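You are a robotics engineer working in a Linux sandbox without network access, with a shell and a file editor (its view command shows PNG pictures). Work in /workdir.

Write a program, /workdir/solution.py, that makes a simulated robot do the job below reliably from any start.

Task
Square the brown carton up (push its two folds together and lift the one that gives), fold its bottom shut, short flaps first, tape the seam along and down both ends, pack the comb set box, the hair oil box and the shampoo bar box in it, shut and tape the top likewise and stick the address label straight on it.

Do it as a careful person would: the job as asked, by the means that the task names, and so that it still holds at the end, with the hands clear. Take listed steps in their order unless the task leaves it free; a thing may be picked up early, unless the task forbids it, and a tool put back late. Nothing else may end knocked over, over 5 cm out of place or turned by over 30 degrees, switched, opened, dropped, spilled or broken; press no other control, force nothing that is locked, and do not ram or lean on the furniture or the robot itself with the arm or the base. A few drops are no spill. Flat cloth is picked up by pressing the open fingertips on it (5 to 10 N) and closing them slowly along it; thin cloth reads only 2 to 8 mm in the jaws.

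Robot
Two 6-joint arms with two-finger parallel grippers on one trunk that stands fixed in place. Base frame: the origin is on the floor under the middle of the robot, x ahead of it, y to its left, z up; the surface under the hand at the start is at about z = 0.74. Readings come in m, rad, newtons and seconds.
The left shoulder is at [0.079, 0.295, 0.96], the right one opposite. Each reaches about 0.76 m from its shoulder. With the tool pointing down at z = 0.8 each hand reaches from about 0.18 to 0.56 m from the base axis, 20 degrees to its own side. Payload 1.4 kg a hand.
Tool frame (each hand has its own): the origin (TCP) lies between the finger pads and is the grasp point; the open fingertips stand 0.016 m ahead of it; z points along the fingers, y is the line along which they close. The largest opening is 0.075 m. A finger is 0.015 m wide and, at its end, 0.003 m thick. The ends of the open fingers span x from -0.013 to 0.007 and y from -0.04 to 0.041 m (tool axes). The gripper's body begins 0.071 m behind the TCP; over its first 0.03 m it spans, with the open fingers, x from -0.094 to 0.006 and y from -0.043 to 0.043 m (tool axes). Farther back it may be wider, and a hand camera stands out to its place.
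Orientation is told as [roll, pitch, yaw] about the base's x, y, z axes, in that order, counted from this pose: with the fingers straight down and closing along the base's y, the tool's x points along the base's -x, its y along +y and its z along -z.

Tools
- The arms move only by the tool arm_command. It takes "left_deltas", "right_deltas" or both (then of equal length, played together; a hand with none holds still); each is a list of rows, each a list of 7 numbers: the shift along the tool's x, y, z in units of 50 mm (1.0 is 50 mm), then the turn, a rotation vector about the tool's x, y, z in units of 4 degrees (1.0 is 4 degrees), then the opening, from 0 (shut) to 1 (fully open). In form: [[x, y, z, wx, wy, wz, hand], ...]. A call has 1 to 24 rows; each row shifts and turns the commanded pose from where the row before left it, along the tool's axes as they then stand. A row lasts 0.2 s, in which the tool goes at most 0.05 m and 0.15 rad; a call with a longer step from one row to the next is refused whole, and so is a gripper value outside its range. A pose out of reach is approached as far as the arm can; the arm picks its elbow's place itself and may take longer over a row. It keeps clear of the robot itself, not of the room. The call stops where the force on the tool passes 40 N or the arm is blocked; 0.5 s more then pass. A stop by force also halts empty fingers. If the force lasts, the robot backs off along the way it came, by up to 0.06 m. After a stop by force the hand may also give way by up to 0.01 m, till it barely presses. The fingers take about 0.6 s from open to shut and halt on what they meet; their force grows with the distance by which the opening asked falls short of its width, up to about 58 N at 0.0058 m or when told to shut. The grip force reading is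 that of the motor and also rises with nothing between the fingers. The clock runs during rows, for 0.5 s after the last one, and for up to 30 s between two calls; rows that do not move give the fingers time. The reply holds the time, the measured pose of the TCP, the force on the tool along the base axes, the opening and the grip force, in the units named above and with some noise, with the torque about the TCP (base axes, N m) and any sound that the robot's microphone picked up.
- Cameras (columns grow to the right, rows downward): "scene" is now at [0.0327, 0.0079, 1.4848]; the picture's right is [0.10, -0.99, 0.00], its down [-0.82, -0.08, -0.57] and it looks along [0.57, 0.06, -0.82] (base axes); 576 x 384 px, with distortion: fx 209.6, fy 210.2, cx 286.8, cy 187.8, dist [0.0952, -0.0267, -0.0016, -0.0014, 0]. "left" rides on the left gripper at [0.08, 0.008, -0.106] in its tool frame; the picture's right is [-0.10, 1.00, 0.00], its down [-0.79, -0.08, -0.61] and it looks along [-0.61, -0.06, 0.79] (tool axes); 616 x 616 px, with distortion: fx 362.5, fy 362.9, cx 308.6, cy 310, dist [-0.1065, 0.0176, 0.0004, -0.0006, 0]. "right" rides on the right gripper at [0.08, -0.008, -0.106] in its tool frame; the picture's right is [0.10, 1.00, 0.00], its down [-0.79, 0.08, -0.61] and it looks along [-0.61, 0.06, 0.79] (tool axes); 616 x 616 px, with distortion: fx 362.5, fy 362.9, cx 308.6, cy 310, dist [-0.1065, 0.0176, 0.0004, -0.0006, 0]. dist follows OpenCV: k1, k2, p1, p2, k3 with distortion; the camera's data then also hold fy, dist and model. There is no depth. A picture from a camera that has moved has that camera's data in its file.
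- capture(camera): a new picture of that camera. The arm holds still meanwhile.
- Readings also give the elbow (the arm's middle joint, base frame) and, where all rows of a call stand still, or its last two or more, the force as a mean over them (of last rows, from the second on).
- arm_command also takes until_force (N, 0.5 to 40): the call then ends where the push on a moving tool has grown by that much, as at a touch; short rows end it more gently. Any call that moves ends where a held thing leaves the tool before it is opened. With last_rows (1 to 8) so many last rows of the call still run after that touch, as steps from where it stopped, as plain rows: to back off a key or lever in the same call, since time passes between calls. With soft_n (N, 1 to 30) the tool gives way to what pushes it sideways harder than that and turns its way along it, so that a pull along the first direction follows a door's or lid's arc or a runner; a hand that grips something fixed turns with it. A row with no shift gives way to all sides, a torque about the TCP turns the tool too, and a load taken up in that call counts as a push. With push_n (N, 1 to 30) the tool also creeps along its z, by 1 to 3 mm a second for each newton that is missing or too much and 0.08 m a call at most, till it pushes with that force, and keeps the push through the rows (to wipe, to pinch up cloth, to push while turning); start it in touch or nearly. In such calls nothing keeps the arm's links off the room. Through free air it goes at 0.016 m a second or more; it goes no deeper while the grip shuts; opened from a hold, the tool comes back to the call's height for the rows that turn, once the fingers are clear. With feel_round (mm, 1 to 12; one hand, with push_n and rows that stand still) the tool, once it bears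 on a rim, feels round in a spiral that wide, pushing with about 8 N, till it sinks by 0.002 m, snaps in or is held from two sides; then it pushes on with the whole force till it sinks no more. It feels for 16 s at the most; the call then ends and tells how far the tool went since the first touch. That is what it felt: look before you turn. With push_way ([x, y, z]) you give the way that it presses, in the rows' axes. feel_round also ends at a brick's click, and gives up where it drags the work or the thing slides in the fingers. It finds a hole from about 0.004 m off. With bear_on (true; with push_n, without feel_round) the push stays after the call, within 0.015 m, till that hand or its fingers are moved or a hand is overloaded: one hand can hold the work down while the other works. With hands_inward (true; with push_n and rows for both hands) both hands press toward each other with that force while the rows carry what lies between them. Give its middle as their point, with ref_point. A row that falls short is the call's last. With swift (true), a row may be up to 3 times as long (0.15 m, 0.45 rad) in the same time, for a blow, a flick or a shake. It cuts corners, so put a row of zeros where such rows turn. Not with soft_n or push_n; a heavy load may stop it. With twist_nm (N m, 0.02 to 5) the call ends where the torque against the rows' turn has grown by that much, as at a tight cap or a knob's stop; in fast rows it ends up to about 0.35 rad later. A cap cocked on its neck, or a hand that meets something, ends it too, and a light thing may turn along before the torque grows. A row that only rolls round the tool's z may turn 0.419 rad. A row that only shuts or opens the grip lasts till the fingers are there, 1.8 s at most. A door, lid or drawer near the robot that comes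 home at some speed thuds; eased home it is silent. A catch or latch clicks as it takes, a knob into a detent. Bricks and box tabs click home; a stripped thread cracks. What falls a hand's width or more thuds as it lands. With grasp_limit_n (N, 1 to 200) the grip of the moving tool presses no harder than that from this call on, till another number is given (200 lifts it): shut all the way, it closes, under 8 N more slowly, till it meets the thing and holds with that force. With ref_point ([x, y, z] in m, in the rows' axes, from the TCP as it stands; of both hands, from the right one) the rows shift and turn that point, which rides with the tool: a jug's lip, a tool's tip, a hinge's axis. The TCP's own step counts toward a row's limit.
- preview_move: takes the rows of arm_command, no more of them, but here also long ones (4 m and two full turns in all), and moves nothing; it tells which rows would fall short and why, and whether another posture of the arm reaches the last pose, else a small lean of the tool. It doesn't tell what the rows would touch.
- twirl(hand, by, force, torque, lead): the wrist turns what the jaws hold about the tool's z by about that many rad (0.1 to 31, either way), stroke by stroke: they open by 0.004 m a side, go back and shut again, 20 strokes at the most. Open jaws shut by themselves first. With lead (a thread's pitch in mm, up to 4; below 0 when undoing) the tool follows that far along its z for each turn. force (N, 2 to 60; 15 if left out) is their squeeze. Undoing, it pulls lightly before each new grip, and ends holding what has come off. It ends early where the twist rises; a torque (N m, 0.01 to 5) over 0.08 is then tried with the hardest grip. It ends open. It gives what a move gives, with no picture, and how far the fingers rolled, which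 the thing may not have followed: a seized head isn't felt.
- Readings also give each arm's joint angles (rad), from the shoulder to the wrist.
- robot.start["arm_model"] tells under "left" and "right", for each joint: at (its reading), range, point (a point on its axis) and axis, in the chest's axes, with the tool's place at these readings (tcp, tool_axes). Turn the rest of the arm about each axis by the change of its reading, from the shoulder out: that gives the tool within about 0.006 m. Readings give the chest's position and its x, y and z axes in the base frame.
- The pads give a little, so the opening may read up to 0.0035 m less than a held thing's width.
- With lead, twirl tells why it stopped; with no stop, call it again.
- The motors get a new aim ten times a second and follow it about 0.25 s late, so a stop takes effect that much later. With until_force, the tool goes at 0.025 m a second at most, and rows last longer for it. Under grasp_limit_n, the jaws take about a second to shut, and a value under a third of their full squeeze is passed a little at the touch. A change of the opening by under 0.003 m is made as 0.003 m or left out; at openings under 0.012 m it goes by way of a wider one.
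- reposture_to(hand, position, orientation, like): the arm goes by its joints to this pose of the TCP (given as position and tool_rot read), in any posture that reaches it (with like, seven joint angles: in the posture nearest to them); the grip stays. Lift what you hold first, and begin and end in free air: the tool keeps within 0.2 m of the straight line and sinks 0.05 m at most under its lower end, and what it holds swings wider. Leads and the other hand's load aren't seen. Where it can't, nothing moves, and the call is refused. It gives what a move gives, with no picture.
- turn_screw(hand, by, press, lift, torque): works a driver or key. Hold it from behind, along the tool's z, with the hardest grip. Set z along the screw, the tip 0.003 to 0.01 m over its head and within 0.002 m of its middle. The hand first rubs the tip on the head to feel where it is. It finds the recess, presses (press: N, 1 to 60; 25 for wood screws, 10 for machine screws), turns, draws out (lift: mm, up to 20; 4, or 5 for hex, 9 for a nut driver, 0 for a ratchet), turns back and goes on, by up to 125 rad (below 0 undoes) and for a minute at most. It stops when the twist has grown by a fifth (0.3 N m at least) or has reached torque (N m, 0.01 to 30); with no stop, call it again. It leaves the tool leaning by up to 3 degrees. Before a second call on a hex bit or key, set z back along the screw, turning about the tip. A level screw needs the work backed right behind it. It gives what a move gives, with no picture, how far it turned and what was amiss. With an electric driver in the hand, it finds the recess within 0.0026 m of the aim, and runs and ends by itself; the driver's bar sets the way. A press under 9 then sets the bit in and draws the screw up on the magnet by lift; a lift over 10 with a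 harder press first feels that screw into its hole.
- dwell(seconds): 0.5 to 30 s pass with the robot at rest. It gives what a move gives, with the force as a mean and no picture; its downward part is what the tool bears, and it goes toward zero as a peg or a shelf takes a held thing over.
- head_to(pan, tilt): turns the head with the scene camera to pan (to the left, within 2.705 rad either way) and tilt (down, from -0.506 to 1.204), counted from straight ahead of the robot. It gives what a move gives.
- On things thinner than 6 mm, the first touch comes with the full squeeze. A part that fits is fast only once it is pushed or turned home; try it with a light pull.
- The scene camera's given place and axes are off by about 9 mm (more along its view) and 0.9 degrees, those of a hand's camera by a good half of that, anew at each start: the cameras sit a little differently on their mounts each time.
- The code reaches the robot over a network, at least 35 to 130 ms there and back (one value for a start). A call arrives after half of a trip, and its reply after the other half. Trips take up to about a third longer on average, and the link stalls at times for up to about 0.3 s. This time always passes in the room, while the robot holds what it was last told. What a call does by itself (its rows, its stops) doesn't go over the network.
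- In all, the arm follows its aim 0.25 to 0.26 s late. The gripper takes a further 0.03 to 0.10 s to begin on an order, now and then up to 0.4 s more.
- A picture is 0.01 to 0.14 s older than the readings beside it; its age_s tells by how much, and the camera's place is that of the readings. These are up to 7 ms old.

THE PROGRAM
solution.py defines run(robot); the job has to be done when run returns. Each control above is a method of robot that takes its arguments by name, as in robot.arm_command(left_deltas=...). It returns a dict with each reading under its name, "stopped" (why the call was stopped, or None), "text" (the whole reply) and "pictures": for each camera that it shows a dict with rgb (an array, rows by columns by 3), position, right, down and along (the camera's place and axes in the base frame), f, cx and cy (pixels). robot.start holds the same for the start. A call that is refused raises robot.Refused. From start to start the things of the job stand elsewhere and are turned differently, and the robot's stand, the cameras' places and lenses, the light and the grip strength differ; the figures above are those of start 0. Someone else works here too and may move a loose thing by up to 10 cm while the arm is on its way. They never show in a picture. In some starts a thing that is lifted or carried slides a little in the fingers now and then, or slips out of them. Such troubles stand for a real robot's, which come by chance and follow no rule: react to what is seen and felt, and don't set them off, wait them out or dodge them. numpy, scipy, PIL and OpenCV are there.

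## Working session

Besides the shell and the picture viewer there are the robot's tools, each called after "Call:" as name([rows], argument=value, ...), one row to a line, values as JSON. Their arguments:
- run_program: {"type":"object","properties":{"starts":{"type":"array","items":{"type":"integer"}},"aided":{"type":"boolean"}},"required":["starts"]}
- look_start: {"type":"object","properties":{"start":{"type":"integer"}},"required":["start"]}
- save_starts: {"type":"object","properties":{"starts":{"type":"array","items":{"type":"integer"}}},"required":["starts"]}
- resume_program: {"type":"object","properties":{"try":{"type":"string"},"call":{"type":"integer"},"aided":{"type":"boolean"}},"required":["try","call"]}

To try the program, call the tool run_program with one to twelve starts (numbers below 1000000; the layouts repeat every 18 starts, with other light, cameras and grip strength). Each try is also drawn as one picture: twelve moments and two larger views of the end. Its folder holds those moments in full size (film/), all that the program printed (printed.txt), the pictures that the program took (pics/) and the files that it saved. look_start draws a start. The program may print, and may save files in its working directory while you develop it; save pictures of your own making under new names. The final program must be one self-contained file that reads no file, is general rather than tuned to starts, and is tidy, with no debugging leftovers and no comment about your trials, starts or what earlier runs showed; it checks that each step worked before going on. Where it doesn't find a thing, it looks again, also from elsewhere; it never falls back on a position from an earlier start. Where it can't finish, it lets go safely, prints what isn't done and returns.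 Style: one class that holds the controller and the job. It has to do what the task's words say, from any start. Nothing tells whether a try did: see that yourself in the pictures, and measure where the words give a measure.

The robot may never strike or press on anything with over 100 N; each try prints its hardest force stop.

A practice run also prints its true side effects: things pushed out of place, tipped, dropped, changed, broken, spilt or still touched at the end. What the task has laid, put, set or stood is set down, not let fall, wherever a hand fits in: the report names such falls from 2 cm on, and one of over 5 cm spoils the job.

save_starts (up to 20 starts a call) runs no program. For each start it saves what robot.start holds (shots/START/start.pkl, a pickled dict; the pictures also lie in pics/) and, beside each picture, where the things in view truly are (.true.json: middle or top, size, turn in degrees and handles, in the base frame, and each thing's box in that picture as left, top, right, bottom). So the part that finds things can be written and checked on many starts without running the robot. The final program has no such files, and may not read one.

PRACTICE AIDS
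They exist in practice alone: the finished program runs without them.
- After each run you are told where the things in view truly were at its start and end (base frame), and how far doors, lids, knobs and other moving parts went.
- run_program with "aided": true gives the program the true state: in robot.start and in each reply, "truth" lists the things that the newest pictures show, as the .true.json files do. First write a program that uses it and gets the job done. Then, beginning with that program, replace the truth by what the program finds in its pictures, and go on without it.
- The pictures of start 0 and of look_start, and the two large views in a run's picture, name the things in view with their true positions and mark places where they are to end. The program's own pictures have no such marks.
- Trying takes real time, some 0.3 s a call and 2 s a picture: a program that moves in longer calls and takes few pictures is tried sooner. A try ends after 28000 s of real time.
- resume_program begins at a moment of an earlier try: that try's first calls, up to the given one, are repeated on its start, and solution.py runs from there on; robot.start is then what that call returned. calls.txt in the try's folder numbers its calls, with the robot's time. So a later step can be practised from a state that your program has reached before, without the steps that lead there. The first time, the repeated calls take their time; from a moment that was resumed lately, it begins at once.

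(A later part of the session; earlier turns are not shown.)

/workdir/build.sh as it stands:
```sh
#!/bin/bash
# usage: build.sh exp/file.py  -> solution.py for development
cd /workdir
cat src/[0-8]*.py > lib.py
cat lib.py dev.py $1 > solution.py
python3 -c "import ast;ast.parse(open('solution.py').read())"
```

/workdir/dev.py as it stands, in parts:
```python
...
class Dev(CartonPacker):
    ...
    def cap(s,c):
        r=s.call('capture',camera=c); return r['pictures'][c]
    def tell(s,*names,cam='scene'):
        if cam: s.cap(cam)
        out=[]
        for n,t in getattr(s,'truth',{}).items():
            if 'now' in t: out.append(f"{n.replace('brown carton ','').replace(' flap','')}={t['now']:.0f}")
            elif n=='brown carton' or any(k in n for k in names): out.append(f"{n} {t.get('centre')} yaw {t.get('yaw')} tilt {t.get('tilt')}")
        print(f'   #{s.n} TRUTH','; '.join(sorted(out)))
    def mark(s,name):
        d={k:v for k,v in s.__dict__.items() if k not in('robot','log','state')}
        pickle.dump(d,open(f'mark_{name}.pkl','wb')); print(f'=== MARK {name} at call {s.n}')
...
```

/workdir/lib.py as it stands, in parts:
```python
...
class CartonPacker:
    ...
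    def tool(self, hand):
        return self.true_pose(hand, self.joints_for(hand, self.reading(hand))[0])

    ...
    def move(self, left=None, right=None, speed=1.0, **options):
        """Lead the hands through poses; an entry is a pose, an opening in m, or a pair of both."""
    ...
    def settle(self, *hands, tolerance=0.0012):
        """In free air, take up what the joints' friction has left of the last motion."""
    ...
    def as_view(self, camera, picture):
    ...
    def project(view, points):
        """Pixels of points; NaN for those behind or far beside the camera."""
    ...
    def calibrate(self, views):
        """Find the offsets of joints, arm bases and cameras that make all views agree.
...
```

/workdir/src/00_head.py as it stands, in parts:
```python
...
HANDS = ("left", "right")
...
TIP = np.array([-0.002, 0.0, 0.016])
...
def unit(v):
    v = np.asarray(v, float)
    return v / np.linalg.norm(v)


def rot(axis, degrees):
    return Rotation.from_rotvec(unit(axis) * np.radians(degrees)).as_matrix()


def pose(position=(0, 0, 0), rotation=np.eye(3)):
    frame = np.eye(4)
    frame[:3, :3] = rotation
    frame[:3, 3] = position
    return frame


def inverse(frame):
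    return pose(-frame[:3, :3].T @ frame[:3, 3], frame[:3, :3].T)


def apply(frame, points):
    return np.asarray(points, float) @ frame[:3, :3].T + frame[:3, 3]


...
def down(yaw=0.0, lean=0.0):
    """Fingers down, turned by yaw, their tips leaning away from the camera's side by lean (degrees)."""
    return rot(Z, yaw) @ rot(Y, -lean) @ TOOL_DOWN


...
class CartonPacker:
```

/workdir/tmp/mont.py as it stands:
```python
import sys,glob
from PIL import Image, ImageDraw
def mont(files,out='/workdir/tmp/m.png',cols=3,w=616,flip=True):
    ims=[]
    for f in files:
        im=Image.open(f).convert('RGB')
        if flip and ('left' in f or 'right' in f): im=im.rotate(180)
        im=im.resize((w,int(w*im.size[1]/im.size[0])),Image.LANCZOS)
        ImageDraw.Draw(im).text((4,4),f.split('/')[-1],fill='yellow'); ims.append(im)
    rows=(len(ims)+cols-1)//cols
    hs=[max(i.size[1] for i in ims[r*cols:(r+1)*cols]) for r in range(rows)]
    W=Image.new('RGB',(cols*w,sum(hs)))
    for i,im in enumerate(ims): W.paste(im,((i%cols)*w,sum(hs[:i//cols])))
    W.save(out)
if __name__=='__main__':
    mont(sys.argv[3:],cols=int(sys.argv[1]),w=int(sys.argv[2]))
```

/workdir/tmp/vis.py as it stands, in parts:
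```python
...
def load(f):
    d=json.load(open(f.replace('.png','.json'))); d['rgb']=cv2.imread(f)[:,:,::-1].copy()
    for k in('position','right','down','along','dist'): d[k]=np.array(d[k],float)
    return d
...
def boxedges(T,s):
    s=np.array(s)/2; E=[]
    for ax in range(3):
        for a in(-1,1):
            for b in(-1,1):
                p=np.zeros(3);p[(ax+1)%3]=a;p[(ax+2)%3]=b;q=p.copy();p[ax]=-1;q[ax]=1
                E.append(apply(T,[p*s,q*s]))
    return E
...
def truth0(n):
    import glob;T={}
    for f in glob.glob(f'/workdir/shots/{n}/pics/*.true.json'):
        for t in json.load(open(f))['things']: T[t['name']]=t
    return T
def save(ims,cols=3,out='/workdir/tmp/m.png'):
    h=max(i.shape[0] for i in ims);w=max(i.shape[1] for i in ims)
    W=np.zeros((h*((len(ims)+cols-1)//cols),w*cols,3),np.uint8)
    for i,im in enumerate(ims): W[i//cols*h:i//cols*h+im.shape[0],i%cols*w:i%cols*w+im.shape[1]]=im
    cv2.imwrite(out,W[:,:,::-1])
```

View /workdir/start0/pics/000_scene.png

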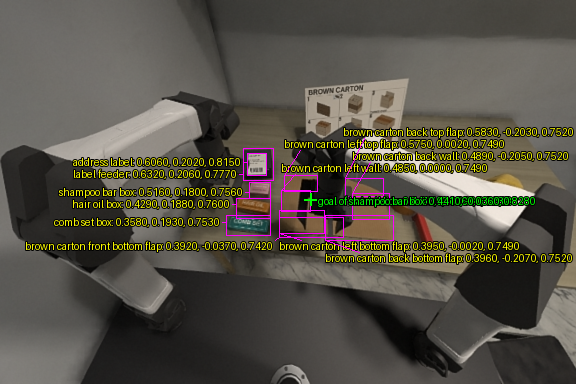

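```bash
cd /workdir && python3 -c "
import sys; sys.path.insert(0,'tmp')
from vis import *
T=truth0(0)
for n,t in T.items():
    t=dict(t); t.pop('box',None); t.pop('box_px',None); print(t)
"; ls runs; ls runs/007_start0 | head -20; ls runs/007_start0/film; ls runs/007_start0/pics | wc -l
```

```text
{'name': 'brown carton', 'centre': [0.486, -0.035, 0.742], 'size': [0.24, 0.101, 0.004], 'yaw': -89.0, 'tilt': 0, 'foot_top_z': [0.74, 0.743]}
{'name': 'comb set box', 'centre': [0.358, 0.193, 0.753], 'size': [0.15, 0.048, 0.026], 'yaw': -91.0, 'tilt': 0, 'foot_top_z': [0.74, 0.766]}
{'name': 'brown carton inside', 'top': [0.441, -0.036, 0.828], 'size': [0.228, 0.158], 'yaw': -89.0}
{'name': 'hair oil box', 'centre': [0.429, 0.188, 0.76], 'size': [0.125, 0.042, 0.04], 'yaw': -95.0, 'tilt': 0, 'foot_top_z': [0.74, 0.78]}
{'name': 'shampoo bar box', 'centre': [0.516, 0.18, 0.756], 'size': [0.078, 0.054, 0.032], 'yaw': -90.0, 'tilt': 0, 'foot_top_z': [0.74, 0.772]}
{'name': 'address label', 'centre': [0.606, 0.202, 0.815], 'size': [0.076, 0.114, 0.0], 'yaw': -81.0, 'tilt': 0, 'foot_top_z': [0.814, 0.816]}
{'name': 'brown carton left bottom flap', 'centre': [0.395, -0.002, 0.749], 'handles': [[0.361, -0.03, 0.75]], 'moves': 'turns', 'axis': [0.02, -1.0, 0.03], 'pivot': [0.438, -0.001, 0.749], 'now': 0.0, 'shut_open': [90.0, 0.0]}
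{'name': 'brown carton front bottom flap', 'centre': [0.392, -0.037, 0.742], 'handles': [[0.356, 0.001, 0.742]], 'moves': 'turns', 'axis': [-0.02, 1.0, 0.0], 'pivot': [0.435, -0.036, 0.742], 'now': 0.0, 'shut_open': [90.0, 0.0]}
{'name': 'brown carton back bottom flap', 'centre': [0.396, -0.207, 0.752], 'handles': [[0.362, -0.247, 0.752]], 'moves': 'turns', 'axis': [0.02, -1.0, 0.0], 'pivot': [0.439, -0.206, 0.752], 'now': 0.0, 'shut_open': [90.0, 0.0]}
{'name': 'brown carton left wall', 'centre': [0.485, 0.0, 0.749], 'moves': 'turns', 'axis': [-1.0, -0.02, 0.0], 'pivot': [0.487, -0.085, 0.75], 'now': 2.0, 'shut_open': [90.0, 0.0]}
{'name': 'brown carton back wall', 'centre': [0.489, -0.205, 0.752], 'moves': 'turns', 'axis': [-1.0, -0.02, 0.0], 'pivot': [0.492, -0.325, 0.75], 'now': 178.0, 'shut_open': [90.0, 0.0]}
{'name': 'label feeder', 'centre': [0.632, 0.206, 0.777], 'size': [0.12, 0.118, 0.075], 'yaw': -81.0, 'tilt': 0, 'foot_top_z': [0.74, 0.815]}
{'name': 'brown carton left top flap', 'centre': [0.575, 0.002, 0.749], 'handles': [[0.61, 0.003, 0.749]], 'moves': 'turns', 'axis': [-0.02, 1.0, -0.03], 'pivot': [0.532, 0.001, 0.749], 'now': 0.0, 'shut_open': [90.0, 0.0]}
{'name': 'brown carton front top flap', 'centre': [0.58, -0.033, 0.742], 'handles': [[0.614, -0.032, 0.742]], 'moves': 'turns', 'axis': [0.02, -1.0, 0.0], 'pivot': [0.536, -0.034, 0.742], 'now': 0.0, 'shut_open': [90.0, 0.0]}
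{'name': 'brown carton back top flap', 'centre': [0.583, -0.203, 0.752], 'handles': [[0.618, -0.202, 0.752]], 'moves': 'turns', 'axis': [-0.02, 1.0, 0.0], 'pivot': [0.54, -0.204, 0.752], 'now': 0.0, 'shut_open': [90.0, 0.0]}
002_start0
003_start0
004_start0
005_start0
006_start0
007_start0
007_start1
007_start2
calls.txt
film
film.png
log.pkl
pics
printed.txt
solution.py
00_0s.png
01_11s.png
02_21s.png
03_38s.png
04_50s.png
05_61s.png
06_75s.png
07_89s.png
08_104s.png
09_119s.png
10_129s.png
11_138s.png
136
```

```bash
cd /workdir && cat tmp/cal1.py; ls tmp; cat exp/e2.py; cat runs/007_start0/pics/001_*.json | head -50; ls runs/007_start0/pics | head
```

```text
from ba import *
import time
def evalu(c,V):
    # compare with free BA poses after a similarity alignment
    H=[v for v in V if v['n']>60]; Tm=[c.as_view(v['cam'],{**v,'rgb':np.zeros((1,1,3))})['frame'] for v in H]
    def res(x):
        G=pose(x[:3],rot_v(x[3:6]));out=[]
        for v,T in zip(H,Tm):
            Tb=v['Tba'].copy();Tb[:3,3]=(Tb[:3,3]-(.4,0,.74))*(1+x[6])+(.4,0,.74);Tb=G@Tb
            p=apply(inverse(T),(.4,-.05,.8))
            out.append(np.r_[(apply(Tb,p)-apply(T,p))*1e3,(Tb[:3,3]-T[:3,3])*1e3])
        return np.array(out)
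    s=least_squares(lambda x:res(x).ravel(),np.zeros(7));o=res(s.x);cams=np.array([v['cam'] for v in H])
    return s.x[6].round(4),{str(k):np.sqrt((o[cams==k]**2).mean(0)).round(1) for k in set(cams)}
if __name__=='__main__':
  rng=np.random.default_rng(0)
  for n in(0,1,2):
    V,P=pickle.load(open(f'ba_007_start{n}.pkl','rb'))
    class R_: start=pickle.load(open(f'/workdir/shots/{n}/start.pkl','rb'))
    for k in(7,7,11):
        c=CartonPacker(R_)
        S=[V[0]]+[v for h in HANDS for v in rng.permutation([v for v in V if v['cam']==h])[:k]]
        views=[c.as_view(v['cam'],load(v['file'])) for v in S]
        t=time.time();g=c.calibrate(views);print(n,k,g,round(time.time()-t,1),evalu(c,V))
        for h in HANDS: print('    ',(c.errors[h]*1e3).round())
a.png
ba.py
ba_007_start0.pkl
ba_007_start1.pkl
ba_007_start2.pkl
cal1.py
fake.py
fit.py
fit2.py
fit3.py
j1.py
m.png
m0.png
m1.png
mont.py
o1.py
show.py
vis.py
def experiment(c):
    C=pose((.486,-.035,.74),rot(Z,1))
    def L(y,z,out,x=-.0): return C@tip_at((x,y,z),rot(X,-out)@down(0,25))
    def R(y,z,out,x=-.035): return C@tip_at((x,y,z),rot(X,out)@down(0,30))
    c.move(left=(L(.142,.12,8),0),right=(R(-.302,.12,20),0))
    c.move(left=L(.142,.012,8),right=R(-.302,.012,20))
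    c.move(left=L(.142,-.02,8),speed=.3,until_force=3)
    zl=(inverse(C)@c.tool('left')@pose((-.002,0,.016)))[2,3]
    c.move(right=R(-.302,-.02,20),speed=.3,until_force=3)
    zr=(inverse(C)@c.tool('right')@pose((-.002,0,.016)))[2,3]
    print(zl,zr)
    c.cap('left');c.cap('right')
    c.move(left=L(.12,zl,12,-.02),right=R(-.285,zr,25),speed=.2)
    c.tell()
    c.move(left=L(.105,zl,15,-.03),right=R(-.275,.008,30),speed=.2)
    c.tell()
    c.move(left=L(.10,zl,18,-.035),right=R(-.265,.02,30),speed=.2)
    c.tell();c.cap('right')
    for a in (15,30,45,60,75,90):
        r=.16 if a<20 else .15
        c.move(left=L(.10,zl,20,-.035),right=R(-.12-r*np.cos(np.radians(a)),r*np.sin(np.radians(a)),35),speed=.4)
        c.tell()
    c.mark('sq')
    c.move(left=L(.13,.02,20,-.035),right=R(-.2,.15,35),speed=.4)
    c.tell()
    c.call('dwell',seconds=5);c.tell()
000_left.json
000_left.png
000_right.json
000_right.png
000_scene.json
000_scene.png
002_scene.json
002_scene.png
004_left.json
004_left.pngcat: 'runs/007_start0/pics/001_*.json': No such file or directory
```

```bash
cd /workdir && cat > tmp/cal2.py <<'EOF'
from ba import *
import time
n=int(sys.argv[1])
V,P=pickle.load(open(f'ba_007_start{n}.pkl','rb'))
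class R_: start=pickle.load(open(f'/workdir/shots/{n}/start.pkl','rb'))
c=CartonPacker(R_)
S=[V[0]]+[v for h in HANDS for v in [v for v in V if v['cam']==h][:20]]
views=[c.as_view(v['cam'],load(v['file'])) for v in S]
t=time.time();g=c.calibrate(views);print(g,time.time()-t)
for h in c.errors: print('    ',(c.errors[h]*1e3).round(1))
pickle.dump((c.errors,views),open(f'cal_{n}.pkl','wb'))
EOF
cd tmp && OMP_NUM_THREADS=1 python3 cal2.py 0 && cat > ov.py <<'EOF'
from vis import *
n=int(sys.argv[1]); E,views=pickle.load(open(f'/workdir/tmp/cal_{n}.pkl','rb'))
T=truth0(n); sh=np.array([float(a) for a in sys.argv[2:5]])/1000 if len(sys.argv)>4 else np.zeros(3)
ed=[]
for k in('comb set box','hair oil box','shampoo bar box','address label','label feeder'):
    t=T[k]; ed+=boxedges(pose(np.array(t['centre'])+sh,rot(Z,t['yaw'])),t['size'])
t=T['brown carton']; C=pose(np.array(t['centre'])+sh,rot(Z,t['yaw']+90))
ed+=boxedges(C@pose((0,-.085,.004)),(.27,.41,.008))
ims=[]
for v in [views[i] for i in (1,3,6,21,24,28)]:
    im=v['rgb'].copy()
    for a,b in ed:
        uv=CartonPacker.project(v,np.linspace(a,b,12))
        for p,q in zip(uv[:-1],uv[1:]):
            if np.isfinite(p).all() and np.isfinite(q).all(): cv2.line(im,tuple((p*16).astype(int)),tuple((q*16).astype(int)),(0,255,0),1,cv2.LINE_AA,4)
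    ims.append(im[::-1,::-1])
save(ims)
EOF
python3 ov.py 0
```

```text
{'left': 3578, 'right': 2155, 'scene': 119} 113.87877750396729
     [  2.7  15.5   4.8   4.5  -3.7 -66.3   3.7  -2.6   7.4   1.8  -4.3  -6.2   2.5  -3.6  -1.6]
     [  2.9   7.5  17.  -33.3  17.8  51.6  -1.3  -2.9   7.7   1.6   5.9   0.1   8.    3.7   3.6]
     [-4.2 -1.   6.6 -2.7 -3.9 -0.6]
```

View /workdir/tmp/m.png

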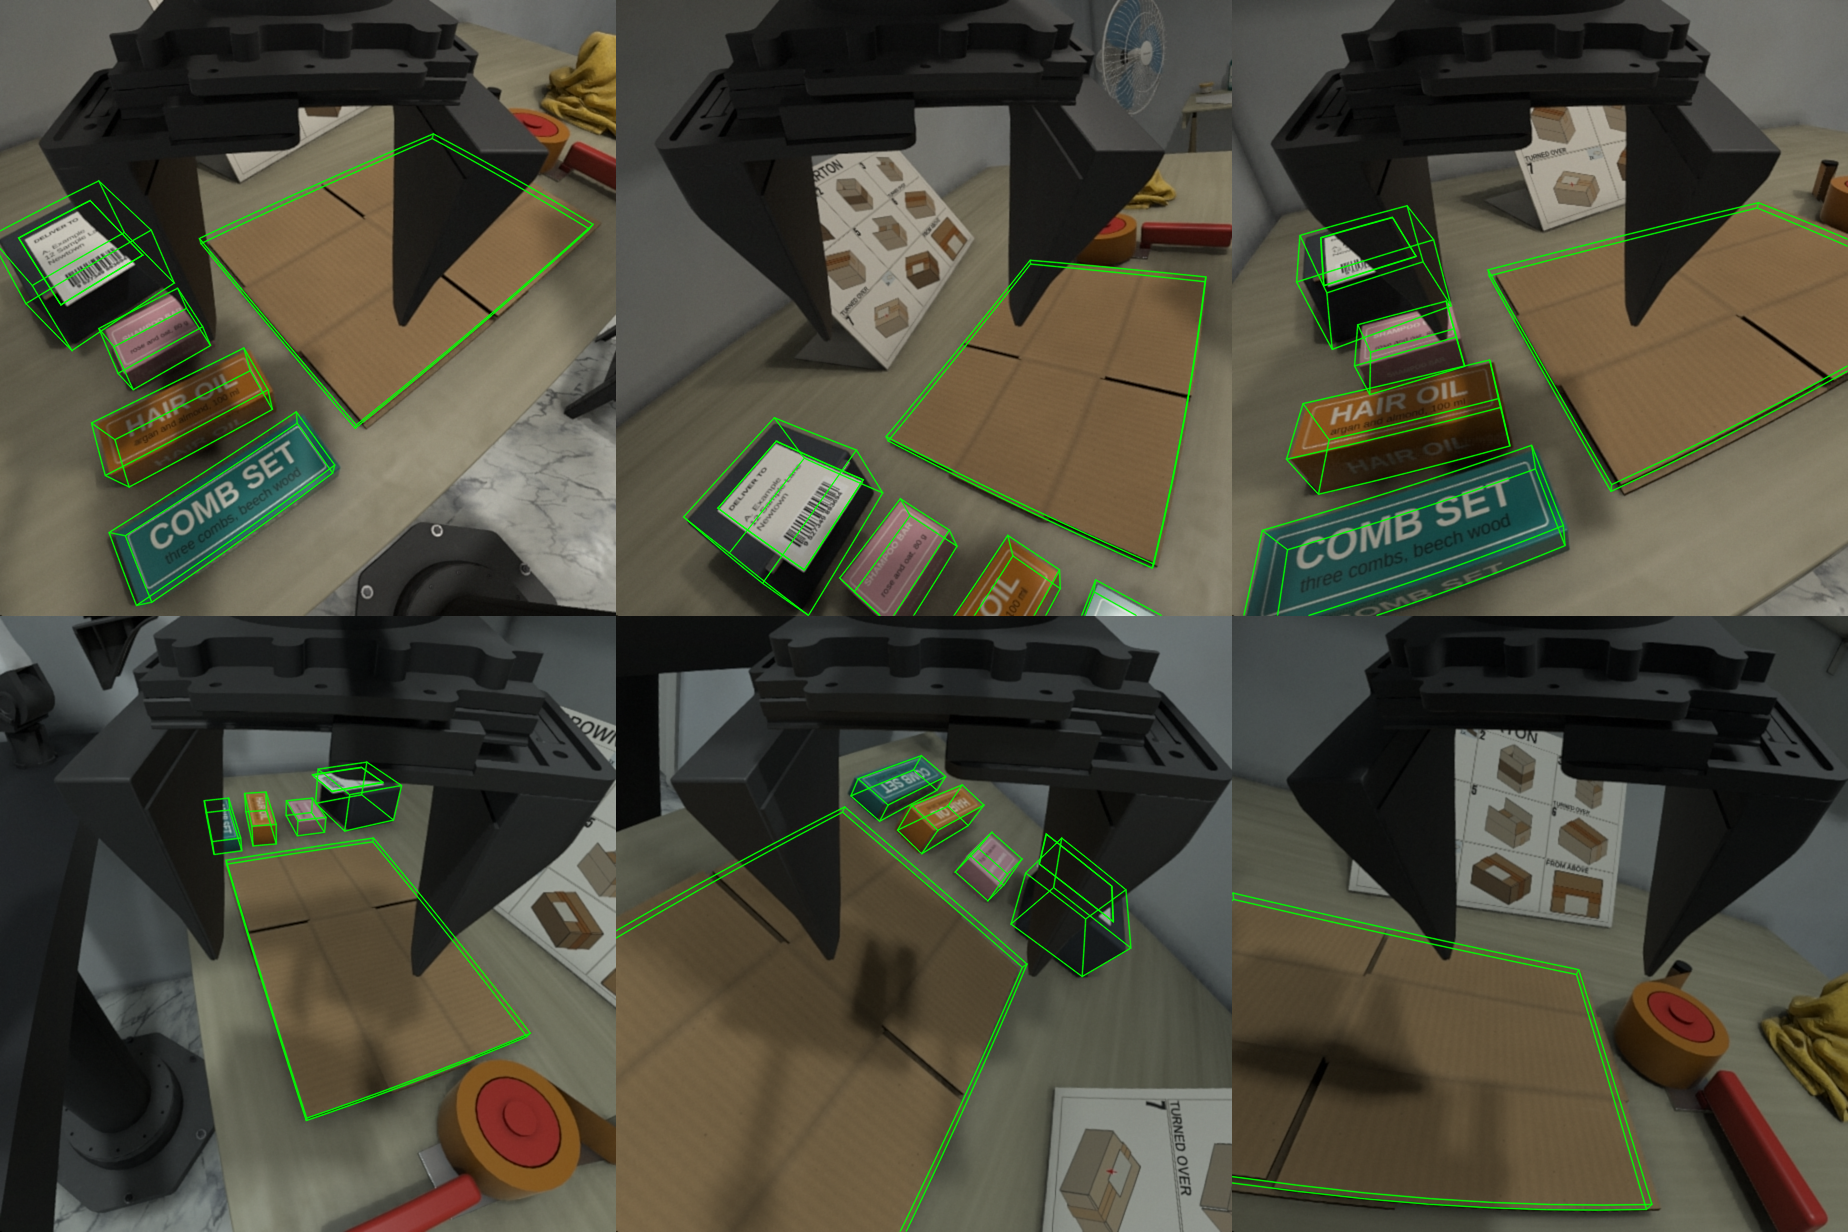

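```bash
cd /workdir/tmp && cat > off.py <<'EOF'
# offset between calibrated frame and truth, from the silhouettes of the three boxes + label
from vis import *
from scipy.ndimage import map_coordinates
n=int(sys.argv[1]); E,views=pickle.load(open(f'/workdir/tmp/cal_{n}.pkl','rb'))
T=truth0(n)
def sil(F,s,eye):
    s=np.array(s)/2; e=apply(inverse(F),eye); out=[]
    for ax in range(3):
        u,w=(ax+1)%3,(ax+2)%3
        for a in(-1,1):
            for b in(-1,1):
                if (e[u]*a>s[u])!=(e[w]*b>s[w]):
                    p=np.zeros(3);p[u]=a;p[w]=b;q=p.copy();p[ax]=-.8;q[ax]=.8
                    out.append(apply(F,[p*s,q*s]))
    return out
for cams in(('left',),('right',),('left','right')):
  x=np.zeros(3)
  for R in(6,4,3,2):
    A=[];B=[]
    for v in views[1:]:
        if v['camera'] not in cams: continue
        lab=v.setdefault('lab',cv2.GaussianBlur(cv2.cvtColor(v['rgb'],cv2.COLOR_RGB2LAB).astype(np.float32),(0,0),.8))
        for k in('comb set box','hair oil box','shampoo bar box'):
            t=T[k]
            for a,b in sil(pose(np.array(t['centre'])+x,rot(Z,t['yaw'])),t['size'],v['frame'][:3,3]):
                P=np.linspace(a,b,8);uv=CartonPacker.project(v,P);d=CartonPacker.project(v,P+unit(b-a)*1e-3)-uv
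                if not np.isfinite(uv+d).all() or uv.min()<10 or uv.max()>605: continue
                nn=d[:,::-1]*(1,-1)/np.linalg.norm(d,axis=1)[:,None]; s=np.arange(-R-1,R+1.1,.25)
                pp=uv[:,None]+s[None,:,None]*nn[:,None]
                pr=np.stack([map_coordinates(lab[...,c],[pp[...,1],pp[...,0]],order=1) for c in(1,2)],-1)
                g=np.linalg.norm(pr[:,8:]-pr[:,:-8],axis=2); j=g.argmax(1); ok=(g.max(1)>4)&(j>0)&(j<g.shape[1]-1)
                J=np.stack([((CartonPacker.project(v,P+1e-3*e)-uv)*nn).sum(1)/1e-3 for e in np.eye(3)],1)
                A.append(J[ok]);B.append(s[4:-4][j][ok])
    A=np.vstack(A);B=np.concatenate(B);dx=np.zeros(3)
    for _ in range(10):
        w=1/np.sqrt(1+((A@dx-B)/1.)**2);dx=np.linalg.lstsq(A*w[:,None],B*w,rcond=None)[0]
    x+=dx
  print(cams,len(B),x*1e3,np.median(abs(A@dx-B)))
for h in HANDS: E[h][6:9]-=x
E['scene'][:3]-=views[0]['given'][:3,:3].T@x
pickle.dump(E,open(f'/workdir/tmp/err_{n}.pkl','wb'))
EOF
OMP_NUM_THREADS=1 python3 off.py 0
```

```text
('left',) 1142 [-2.2075 -1.7962 -1.1104] 0.7216215375292829
('right',) 935 [-1.6554 -2.9047 -0.2177] 0.7058813941078099
('left', 'right') 2060 [-1.9239 -1.8914 -1.1218] 0.7411305218252202
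```

```bash
cd /workdir && cat >> dev.py <<'EOF'
def begin(c,n=0):
    c.errors=pickle.load(open(f'/workdir/tmp/err_{n}.pkl','rb'))
    for h in HANDS: c.aim[h]=c.tool(h)
def finger(point,R,y=0.0):
    return pose(np.asarray(point,float)-R@(TIP+(0,y,0)),R)
EOF
cat > exp/e4.py <<'EOF'
def experiment(c):
    begin(c)
    C=pose((.486,-.035,.74),rot(Z,1))
    def L(y,z,out=30,x=-.02): return C@finger((x,y,z),rot(X,-out)@down(0,25))
    def R(y,z,out=35,x=-.035): return C@finger((x,y,z),rot(X,out)@down(0,25),-.0385)
    def show():
        print('      tips',apply(inverse(C)@c.tool('left'),TIP).round(4),apply(inverse(C)@c.tool('right'),TIP+(0,-.0385,0)).round(4))
    c.move(left=(L(.136,.12),0),right=(R(-.308,.12),.075))
    c.move(left=L(.136,.02),right=R(-.308,.02));c.settle(*HANDS);show()
    c.move(left=L(.136,.002),right=R(-.308,.002),speed=.3);c.settle(*HANDS);show()
    c.cap('left');c.cap('right')
    c.move(left=L(.122,.001),right=R(-.29,.001),speed=.2);show()
    c.tell()
    c.move(left=L(.114,.001),right=R(-.28,.003),speed=.2);show()
    c.tell();c.cap('left');c.cap('right')
    for a in (5,12,25,45,60,75,90):
        r=.16
        c.move(left=L(.11,.0),right=R(-.12-r*np.cos(np.radians(a)),r*np.sin(np.radians(a))),speed=.4);show()
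        c.tell()
    c.cap('left');c.cap('right')
    c.mark('sq')
EOF
./build.sh exp/e4.py && python3 tmp/fake.py 0 | grep -i unre; cat p.sh
```

```text
#!/bin/bash
d=$(ls -d /workdir/runs/* | tail -1); echo $d; head -${1:-40} $d/printed.txt | cut -c1-${2:-220}
```

Call:
run_program(starts=[0], aided=true)

```text
start 0: the program ran to its end; ended at 22 s after 35 calls; force stops 0; side effects: post carton right is still touched; post carton left is still touched; post carton back bottom is still touched; picture: runs/008_start0/film.png
truly, at the start (base frame, m): brown carton middle [0.486, -0.035, 0.742], turned -89.0 degrees; comb set box middle [0.358, 0.193, 0.753], turned -91.0 degrees; brown carton inside top [0.441, -0.036, 0.828], turned -89.0 degrees; hair oil box middle [0.429, 0.188, 0.76], turned -95.0 degrees; shampoo bar box middle [0.516, 0.18, 0.756], turned -90.0 degrees; address label middle [0.606, 0.202, 0.815], turned -81.0 degrees; brown carton left bottom flap middle [0.395, -0.002, 0.749], turned to 0.0 degrees (shut 90.0, open 0.0); brown carton front bottom flap middle [0.392, -0.037, 0.742], turned to 0.0 degrees (shut 90.0, open 0.0); brown carton back bottom flap middle [0.396, -0.207, 0.752], turned to 0.0 degrees (shut 90.0, open 0.0); brown carton left wall middle [0.485, 0.0, 0.749], turned to 2.0 degrees (shut 90.0, open 0.0); brown carton back wall middle [0.489, -0.205, 0.752], turned to 178.0 degrees (shut 90.0, open 0.0); label feeder middle [0.632, 0.206, 0.777], turned -81.0 degrees; brown carton left top flap middle [0.575, 0.002, 0.749], turned to 0.0 degrees (shut 90.0, open 0.0); brown carton front top flap middle [0.58, -0.033, 0.742], turned to 0.0 degrees (shut 90.0, open 0.0); brown carton back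 top flap middle [0.583, -0.203, 0.752], turned to 0.0 degrees (shut 90.0, open 0.0)
truly, at the end (base frame, m): brown carton middle [0.495, -0.013, 0.811], turned -85.0 degrees; comb set box middle [0.358, 0.193, 0.753], turned -91.0 degrees; brown carton inside top [0.447, 0.033, 0.882], turned -85.0 degrees; hair oil box middle [0.429, 0.187, 0.76], turned -97.0 degrees; shampoo bar box middle [0.516, 0.18, 0.756], turned -90.0 degrees; address label middle [0.606, 0.202, 0.815], turned -81.0 degrees; brown carton back wall middle [0.506, -0.146, 0.917], turned to 177.9 degrees (shut 90.0, open 0.0); brown carton left wall middle [0.492, 0.019, 0.796], turned to 2.1 degrees (shut 90.0, open 0.0); brown carton back bottom flap middle [0.412, -0.153, 0.918], turned to 0.4 degrees (shut 90.0, open 0.0); brown carton left bottom flap middle [0.402, 0.012, 0.797], turned to 0.0 degrees (shut 90.0, open 0.0); brown carton left top flap middle [0.582, 0.026, 0.796], turned to 0.0 degrees (shut 90.0, open 0.0); brown carton back top flap middle [0.599, -0.138, 0.917], turned to 0.0 degrees (shut 90.0, open 0.0); brown carton front bottom flap middle [0.401, -0.021, 0.812], turned to 0.0 degrees (shut 90.0, open 0.0); label feeder middle [0.632, 0.206, 0.777], turned -81.0 degrees; red tape gun middle [0.504, -0.405, 0.769], turned 0.0 degrees; carton leaflet middle [0.846, -0.188, 0.873], turned -77.0 degrees
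truly, parts that move: brown carton left bottom flap turns from 90 (shut) to 0 (open) degrees: 0 at the start, 0 to 0 on the way, 0 at the end; brown carton front bottom flap turns from 90 (shut) to 0 (open) degrees: 0 at the start, 0 to 0 on the way, 0 at the end; brown carton back bottom flap turns from 90 (shut) to 0 (open) degrees: 0 at the start, 0 to 0.4 on the way, 0.4 at the end; brown carton left wall turns from 90 (shut) to 0 (open) degrees: 2 at the start, 2 to 2.1 on the way, 2.1 at the end; brown carton back wall turns from 90 (shut) to 0 (open) degrees: 178 at the start, 177.9 to 178 on the way, 177.9 at the end; brown carton left top flap turns from 90 (shut) to 0 (open) degrees: 0 at the start, 0 to 0 on the way, 0 at the end; brown carton front top flap turns from 90 (shut) to 0 (open) degrees: 0 at the start, 0 to 0 on the way, 0 at the end; brown carton back top flap turns from 90 (shut) to 0 (open) degrees: 0 at the start, 0 to 0 on the way, 0 at the end
t top=-0; right wall=2
#24 l t=16.6 aim [0.455 0.081 0.752] err [12.5  8.1  6.2] [ 0.7 -1.9  1.9] F [-3.4, 4.8, 4.7] w 0.0 42.8 
#24 r t=16.6 aim [ 0.447 -0.277  0.841] err [  5.1 -16.6  -4.3] [-3.7 -0.6 -1.5] F [-1.2, -3.5, -2.4] w 0.075 0.4 
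      tips [-0.0067  0.1183  0.0065] [-0.0306 -0.284   0.065 ]
   #25 TRUTH back bottom=0; back wall=178; brown carton [0.486, -0.036, 0.76] yaw -89.0 tilt 9; front bottom=0; left bottom=0; left top=0; left wall=2; right bottom=-0; right top=-0; right wall=2
#26 l t=18.0 aim [0.455 0.081 0.752] err [13.5 10.6  4.8] [ 1.6 -2.   2.5] F [-1.7, 4.6, 3.7] w 0.0 43.1 
#26 r t=18.0 aim [ 0.446 -0.245  0.886] err [ 10.3 -19.7  -0.5] [-4.1 -1.8 -2.4] F [0.1, -5.4, -1.1] w 0.075 0.0 
      tips [-0.0057  0.121   0.0049] [-0.0251 -0.2557  0.1147]
   #27 TRUTH back bottom=0; back top=0; back wall=178; brown carton [0.489, -0.029, 0.779] yaw -89.0 tilt 18; front bottom=0; left bottom=0; left top=0; left wall=2; right bottom=-0; right top=-0; right wall=2
#28 l t=19.3 aim [0.455 0.081 0.752] err [13.8 10.9  4.8] [ 1.7 -2.   2.6] F [-2.2, 5.4, 4.0] w 0.0 42.6 
#28 r t=19.3 aim [ 0.446 -0.212  0.912] err [  8.8 -11.9  -0. ] [-3.1 -1.6 -2. ] F [-1.5, -2.1, -1.6] w 0.075 0.1 
      tips [-0.0053  0.1214  0.0049] [-0.0264 -0.2141  0.1401]
   #29 TRUTH back bottom=0; back top=0; back wall=178; brown carton [0.489, -0.022, 0.795] yaw -89.0 tilt 27; front bottom=0; left bottom=0; left top=0; left wall=2; right bottom=-0; right top=-0; right wall=2
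#30 l t=20.6 aim [0.455 0.081 0.752] err [13.7  9.4  4.7] [ 1.7 -2.2  2.3] F [-1.1, 4.4, 3.9] w 0.0 42.7 
#30 r t=20.6 aim [ 0.445 -0.173  0.928] err [ 16.6 -27.6  10.5] [-4.3 -3.7 -3.5] F [-5.4, -9.3, 3.1] w 0.075 0.3 
      tips [-0.0054  0.1199  0.0048] [-0.0185 -0.1923  0.1675]
   #31 TRUTH back bottom=0; back top=0; back wall=178; brown carton [0.49, -0.019, 0.805] yaw -88.0 tilt 32; front bottom=0; left bottom=0; left top=0; left wall=2; right bottom=-0; right top=-0; right wall=2
#32 l t=21.8 aim [0.455 0.081 0.752] err [14.  10.3  4.6] [ 1.8 -2.1  2.5] F [-2.6, 5.8, 4.4] w 0.0 41.9 
#32 r t=21.8 aim [ 0.444 -0.132  0.933] err [ 37.1 -57.3  23.1] [-8.8 -9.  -6.6] F [-1.0, -19.4, 12.5] w 0.075 0.5 
      tips [-0.0051  0.1208  0.0047] [ 0.0028 -0.1838  0.1887]
   #33 TRUTH back bottom=0; back top=0; back wall=178; brown carton [0.494, -0.013, 0.811] yaw -85.0 tilt 35; front bottom=0; left bottom=0; left top=0; left wall=2; right bottom=-0; right top=-0; right wall=2
=== MARK sq at call 35
```

```bash
cd /workdir && ./p.sh 32 170; cd runs/008_start0; ls pics | grep png; python3 ../../tmp/mont.py 3 480 pics/00[6-9]_*t.png pics/01*_left.png pics/01*_right.png film/11*
```

```text
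/workdir/runs/008_start0
#1 l t=2.8 aim [0.455 0.107 0.872] err [-2.3 -0.6 -0.9] [-0.3  0.4 -0.1] F [1.9, 0.3, 1.3] w 0.0 43.0 
#1 r t=2.8 aim [ 0.447 -0.32   0.893] err [ 0.6 -1.   0.8] [-0.3 -0.6 -0.1] F [0.5, -0.3, 0.1] w 0.075 0.1 
#2 l t=4.0 aim [0.455 0.107 0.772] err [-1.4 -3.1 -0.4] [-0.6 -0.  -0.1] F [-3.0, 1.9, 3.3] w 0.0 42.3 
#2 r t=4.0 aim [ 0.447 -0.32   0.793] err [-4.5  0.3  2.1] [ 0.2  0.1 -0.2] F [-1.3, 0.7, 4.5] w 0.0749 0.0 
#3 l t=4.7 aim [0.455 0.107 0.772] err [-1.2 -1.5 -0.6] [-0.5  0.1 -0.1] F [-2.3, 0.3, 1.3] w 0.0 42.2 
#3 r t=4.7 aim [ 0.447 -0.32   0.793] err [-2.1  1.5  1. ] [0.2 0.  0.2] F [-4.8, 0.6, 4.3] w 0.0747 0.1 
#4 l t=5.5 aim [0.455 0.107 0.772] err [-1.3 -1.4 -0.6] [-0.3  0.1 -0.2] F [-1.6, -0.8, 1.7] w 0.0 43.0 
#4 r t=5.5 aim [ 0.447 -0.32   0.793] err [3.4 0.  1.1] [ 0.6 -0.3  0.2] F [-3.4, 1.7, 5.0] w 0.0747 0.1 
#5 l t=6.2 aim [0.455 0.107 0.772] err [-0.8 -0.5 -0.6] [-0.2  0.1 -0.1] F [-0.7, -0.9, 0.5] w 0.0 43.4 
#5 r t=6.2 aim [ 0.447 -0.32   0.793] err [3.5 0.1 1. ] [ 0.5 -0.4 -0.1] F [0.1, -1.3, 4.4] w 0.0747 0.0 
#6 r t=7.0 aim [ 0.447 -0.32   0.793] err [-1.6 -1.4 -4.2] [-0.7  0.4  0. ] F [0.1, -0.8, 1.6] w 0.075 0.0 
      tips [-0.0207  0.1355  0.0194] [-0.0369 -0.3098  0.016 ]
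#7 l t=8.0 aim [0.455 0.107 0.754] err [10.7 -4.5 10.6] [-1.4 -2.3 -0.3] F [-0.6, -0.2, 4.4] w 0.0 42.5 
#7 r t=8.0 aim [ 0.447 -0.32   0.775] err [ 2.4 -1.2  8.3] [-0.4 -1.4  0.2] F [-2.9, 0.5, 8.8] w 0.0747 0.0 
#8 l t=8.7 aim [0.455 0.107 0.754] err [11.3 -3.1  9.3] [-1.  -2.6 -0.2] F [-0.9, 0.1, 3.3] w 0.0 43.2 
#8 r t=8.7 aim [ 0.447 -0.32   0.775] err [ 5.5 -1.1  6. ] [ 0.1 -1.5  0.1] F [-5.2, 0.8, 9.1] w 0.0746 0.0 
#9 l t=9.5 aim [0.455 0.107 0.754] err [10.9 -3.   8.4] [-0.7 -2.3 -0.1] F [-0.6, 0.9, 6.5] w 0.0 42.4 
#9 r t=9.5 aim [ 0.447 -0.32   0.775] err [ 5.4 -1.1  5.8] [ 0.  -1.4  0.2] F [-2.6, -0.4, 11.1] w 0.0745 0.0 
#10 l t=10.3 aim [0.455 0.107 0.754] err [11.  -3.3  8.2] [-0.9 -2.9  0. ] F [1.1, -0.4, 7.2] w 0.0 42.7 
#10 r t=10.3 aim [ 0.447 -0.32   0.775] err [ 5.4 -1.2  5.2] [-0.1 -1.6  0.1] F [-5.7, 0.8, 12.3] w 0.0744 0.1 
#11 l t=11.1 aim [0.455 0.107 0.754] err [11.2 -2.9  7.9] [-0.8 -3.2  0.1] F [2.3, -1.0, 7.6] w 0.0 42.8 
#11 r t=11.1 aim [ 0.447 -0.32   0.775] err [ 1.3 -1.8  1.2] [-0.6 -0.6 -0. ] F [-1.7, 0.0, 9.4] w 0.0747 0.1 
      tips [-0.0082  0.1327  0.0105] [-0.0334 -0.3102  0.0036]
#14 l t=12.4 aim [0.455 0.093 0.753] err [10.9 -0.9  7.3] [-0.6 -1.8  0.5] F [0.4, 2.2, 2.1] w 0.0 42.9 
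#14 r t=12.4 aim [ 0.447 -0.302  0.774] err [ 4.3 -6.5  3.1] [-1.2 -0.7 -0.8] F [1.2, -3.7, 2.0] w 0.075 0.0 
      tips [-0.0087  0.1209  0.0087] [-0.0307 -0.2974  0.0047]
   #15 TRUTH back bottom=0; back wall=178; brown carton [0.486, -0.036, 0.742] yaw -89.0 tilt 0; front bottom=0; left bottom=0; left top=0; left wall=2; right bottom=-0; 
#16 l t=13.4 aim [0.455 0.085 0.753] err [11.4  3.8  6.3] [ 0.2 -2.   1.2] F [-1.8, 3.2, 2.1] w 0.0 42.5 
#16 r t=13.4 aim [ 0.447 -0.292  0.776] err [  4.9 -10.    0.9] [-1.8 -1.  -1.4] F [2.4, -4.5, 0.9] w 0.075 0.1 
      tips [-0.008   0.1178  0.0075] [-0.0303 -0.2914  0.0048]
   #17 TRUTH back bottom=0; back wall=178; brown carton [0.485, -0.038, 0.742] yaw -88.0 tilt 0; front bottom=0; left bottom=0; left top=0; left wall=2; right bottom=-0; 
#20 l t=14.3 aim [0.455 0.081 0.752] err [12.4  7.7  6.3] [ 0.6 -1.9  1.7] F [-3.2, 4.8, 4.9] w 0.0 42.8 
000_left.png
000_right.png
000_scene.png
014_left.png
015_right.png
017_scene.png
019_scene.png
020_left.png
021_right.png
023_scene.png
025_scene.png
027_scene.png
029_scene.png
031_scene.png
033_scene.png
035_scene.png
036_left.png
037_right.pngTraceback (most recent call last):
  File "/workdir/runs/008_start0/../../tmp/mont.py", line 16, in <module>
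    mont(sys.argv[3:],cols=int(sys.argv[1]),w=int(sys.argv[2]))
    ~~~~^^^^^^^^^^^^^^^^^^^^^^^^^^^^^^^^^^^^^^^^^^^^^^^^^^^^^^^
  File "/workdir/runs/008_start0/../../tmp/mont.py", line 6, in mont
    im=Image.open(f).convert('RGB')
       ~~~~~~~~~~^^^
    fp = builtins.open(filename, "rb")
FileNotFoundError: [Errno 2] No such file or directory: 'pics/00[6-9]_*t.png'
```

View /workdir/tmp/m.png

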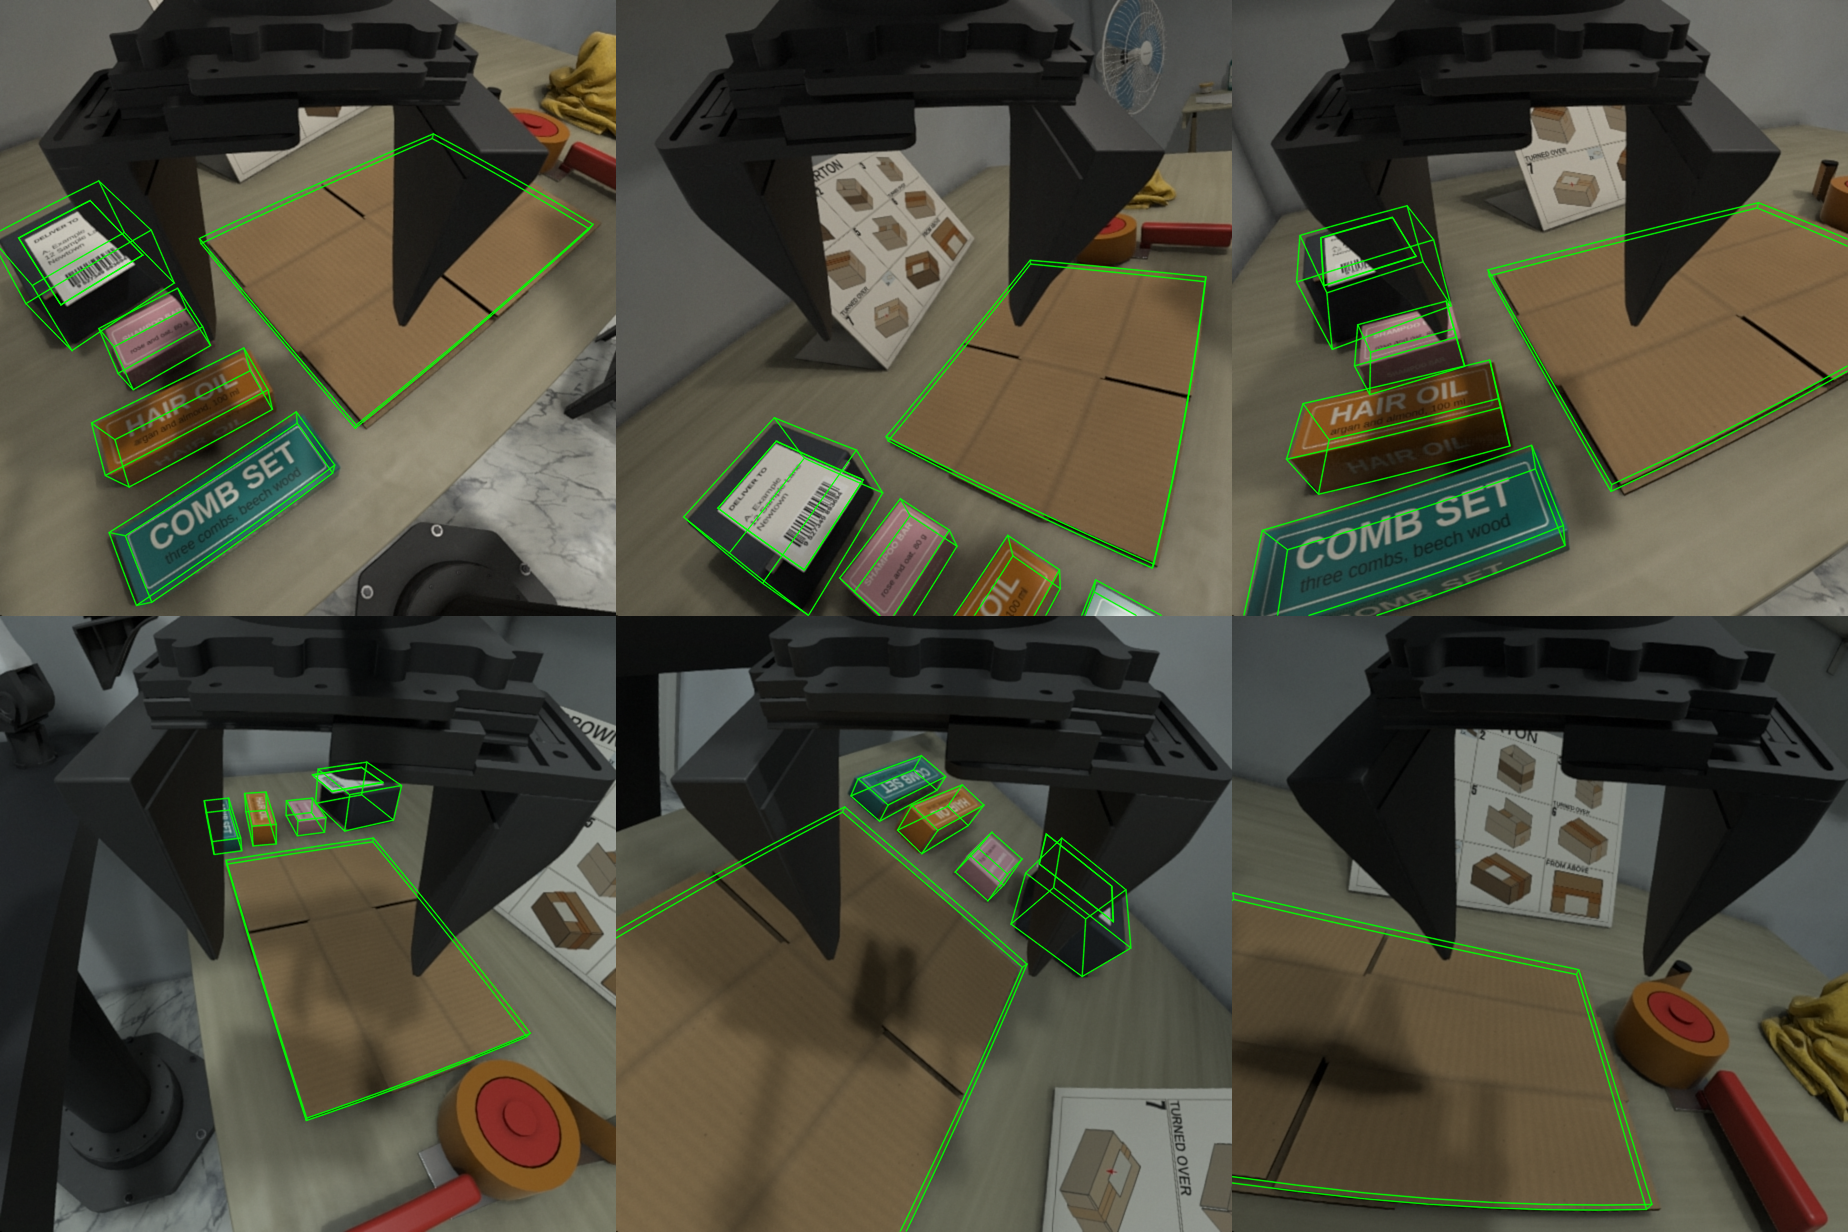

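```bash
cd /workdir && cat > v.sh <<'EOF'
#!/bin/bash
# v.sh cols width items...  ; item = pic number (14), fN = film moment, 'hands' = all hand pics, 'scenes'; RUN=dir to choose the run
d=${RUN:-$(ls -d /workdir/runs/* | tail -1)}; c=$1; w=$2; shift 2; rm -f /workdir/tmp/m.png; fs=()
for i in "$@"; do
 case $i in
  f*) fs+=($d/film/$(printf %02d ${i#f})_*.png);;
  hands) fs+=($(ls $d/pics/*_left.png $d/pics/*_right.png 2>/dev/null| grep -v /000_));;
  scenes) fs+=($(ls $d/pics/*_scene.png | grep -v /000_));;
  *) fs+=($(ls $d/pics/$(printf %03d $i)_*.png));;
 esac
done
python3 /workdir/tmp/mont.py $c $w "${fs[@]}"
EOF
chmod +x v.sh; sed -i "s/if flip and ('left' in f or 'right' in f)/if flip and ('_left' in f or '_right' in f)/" tmp/mont.py; ./v.sh 3 480 14 15 20 36 37 f11
```

```text
(no output)
```

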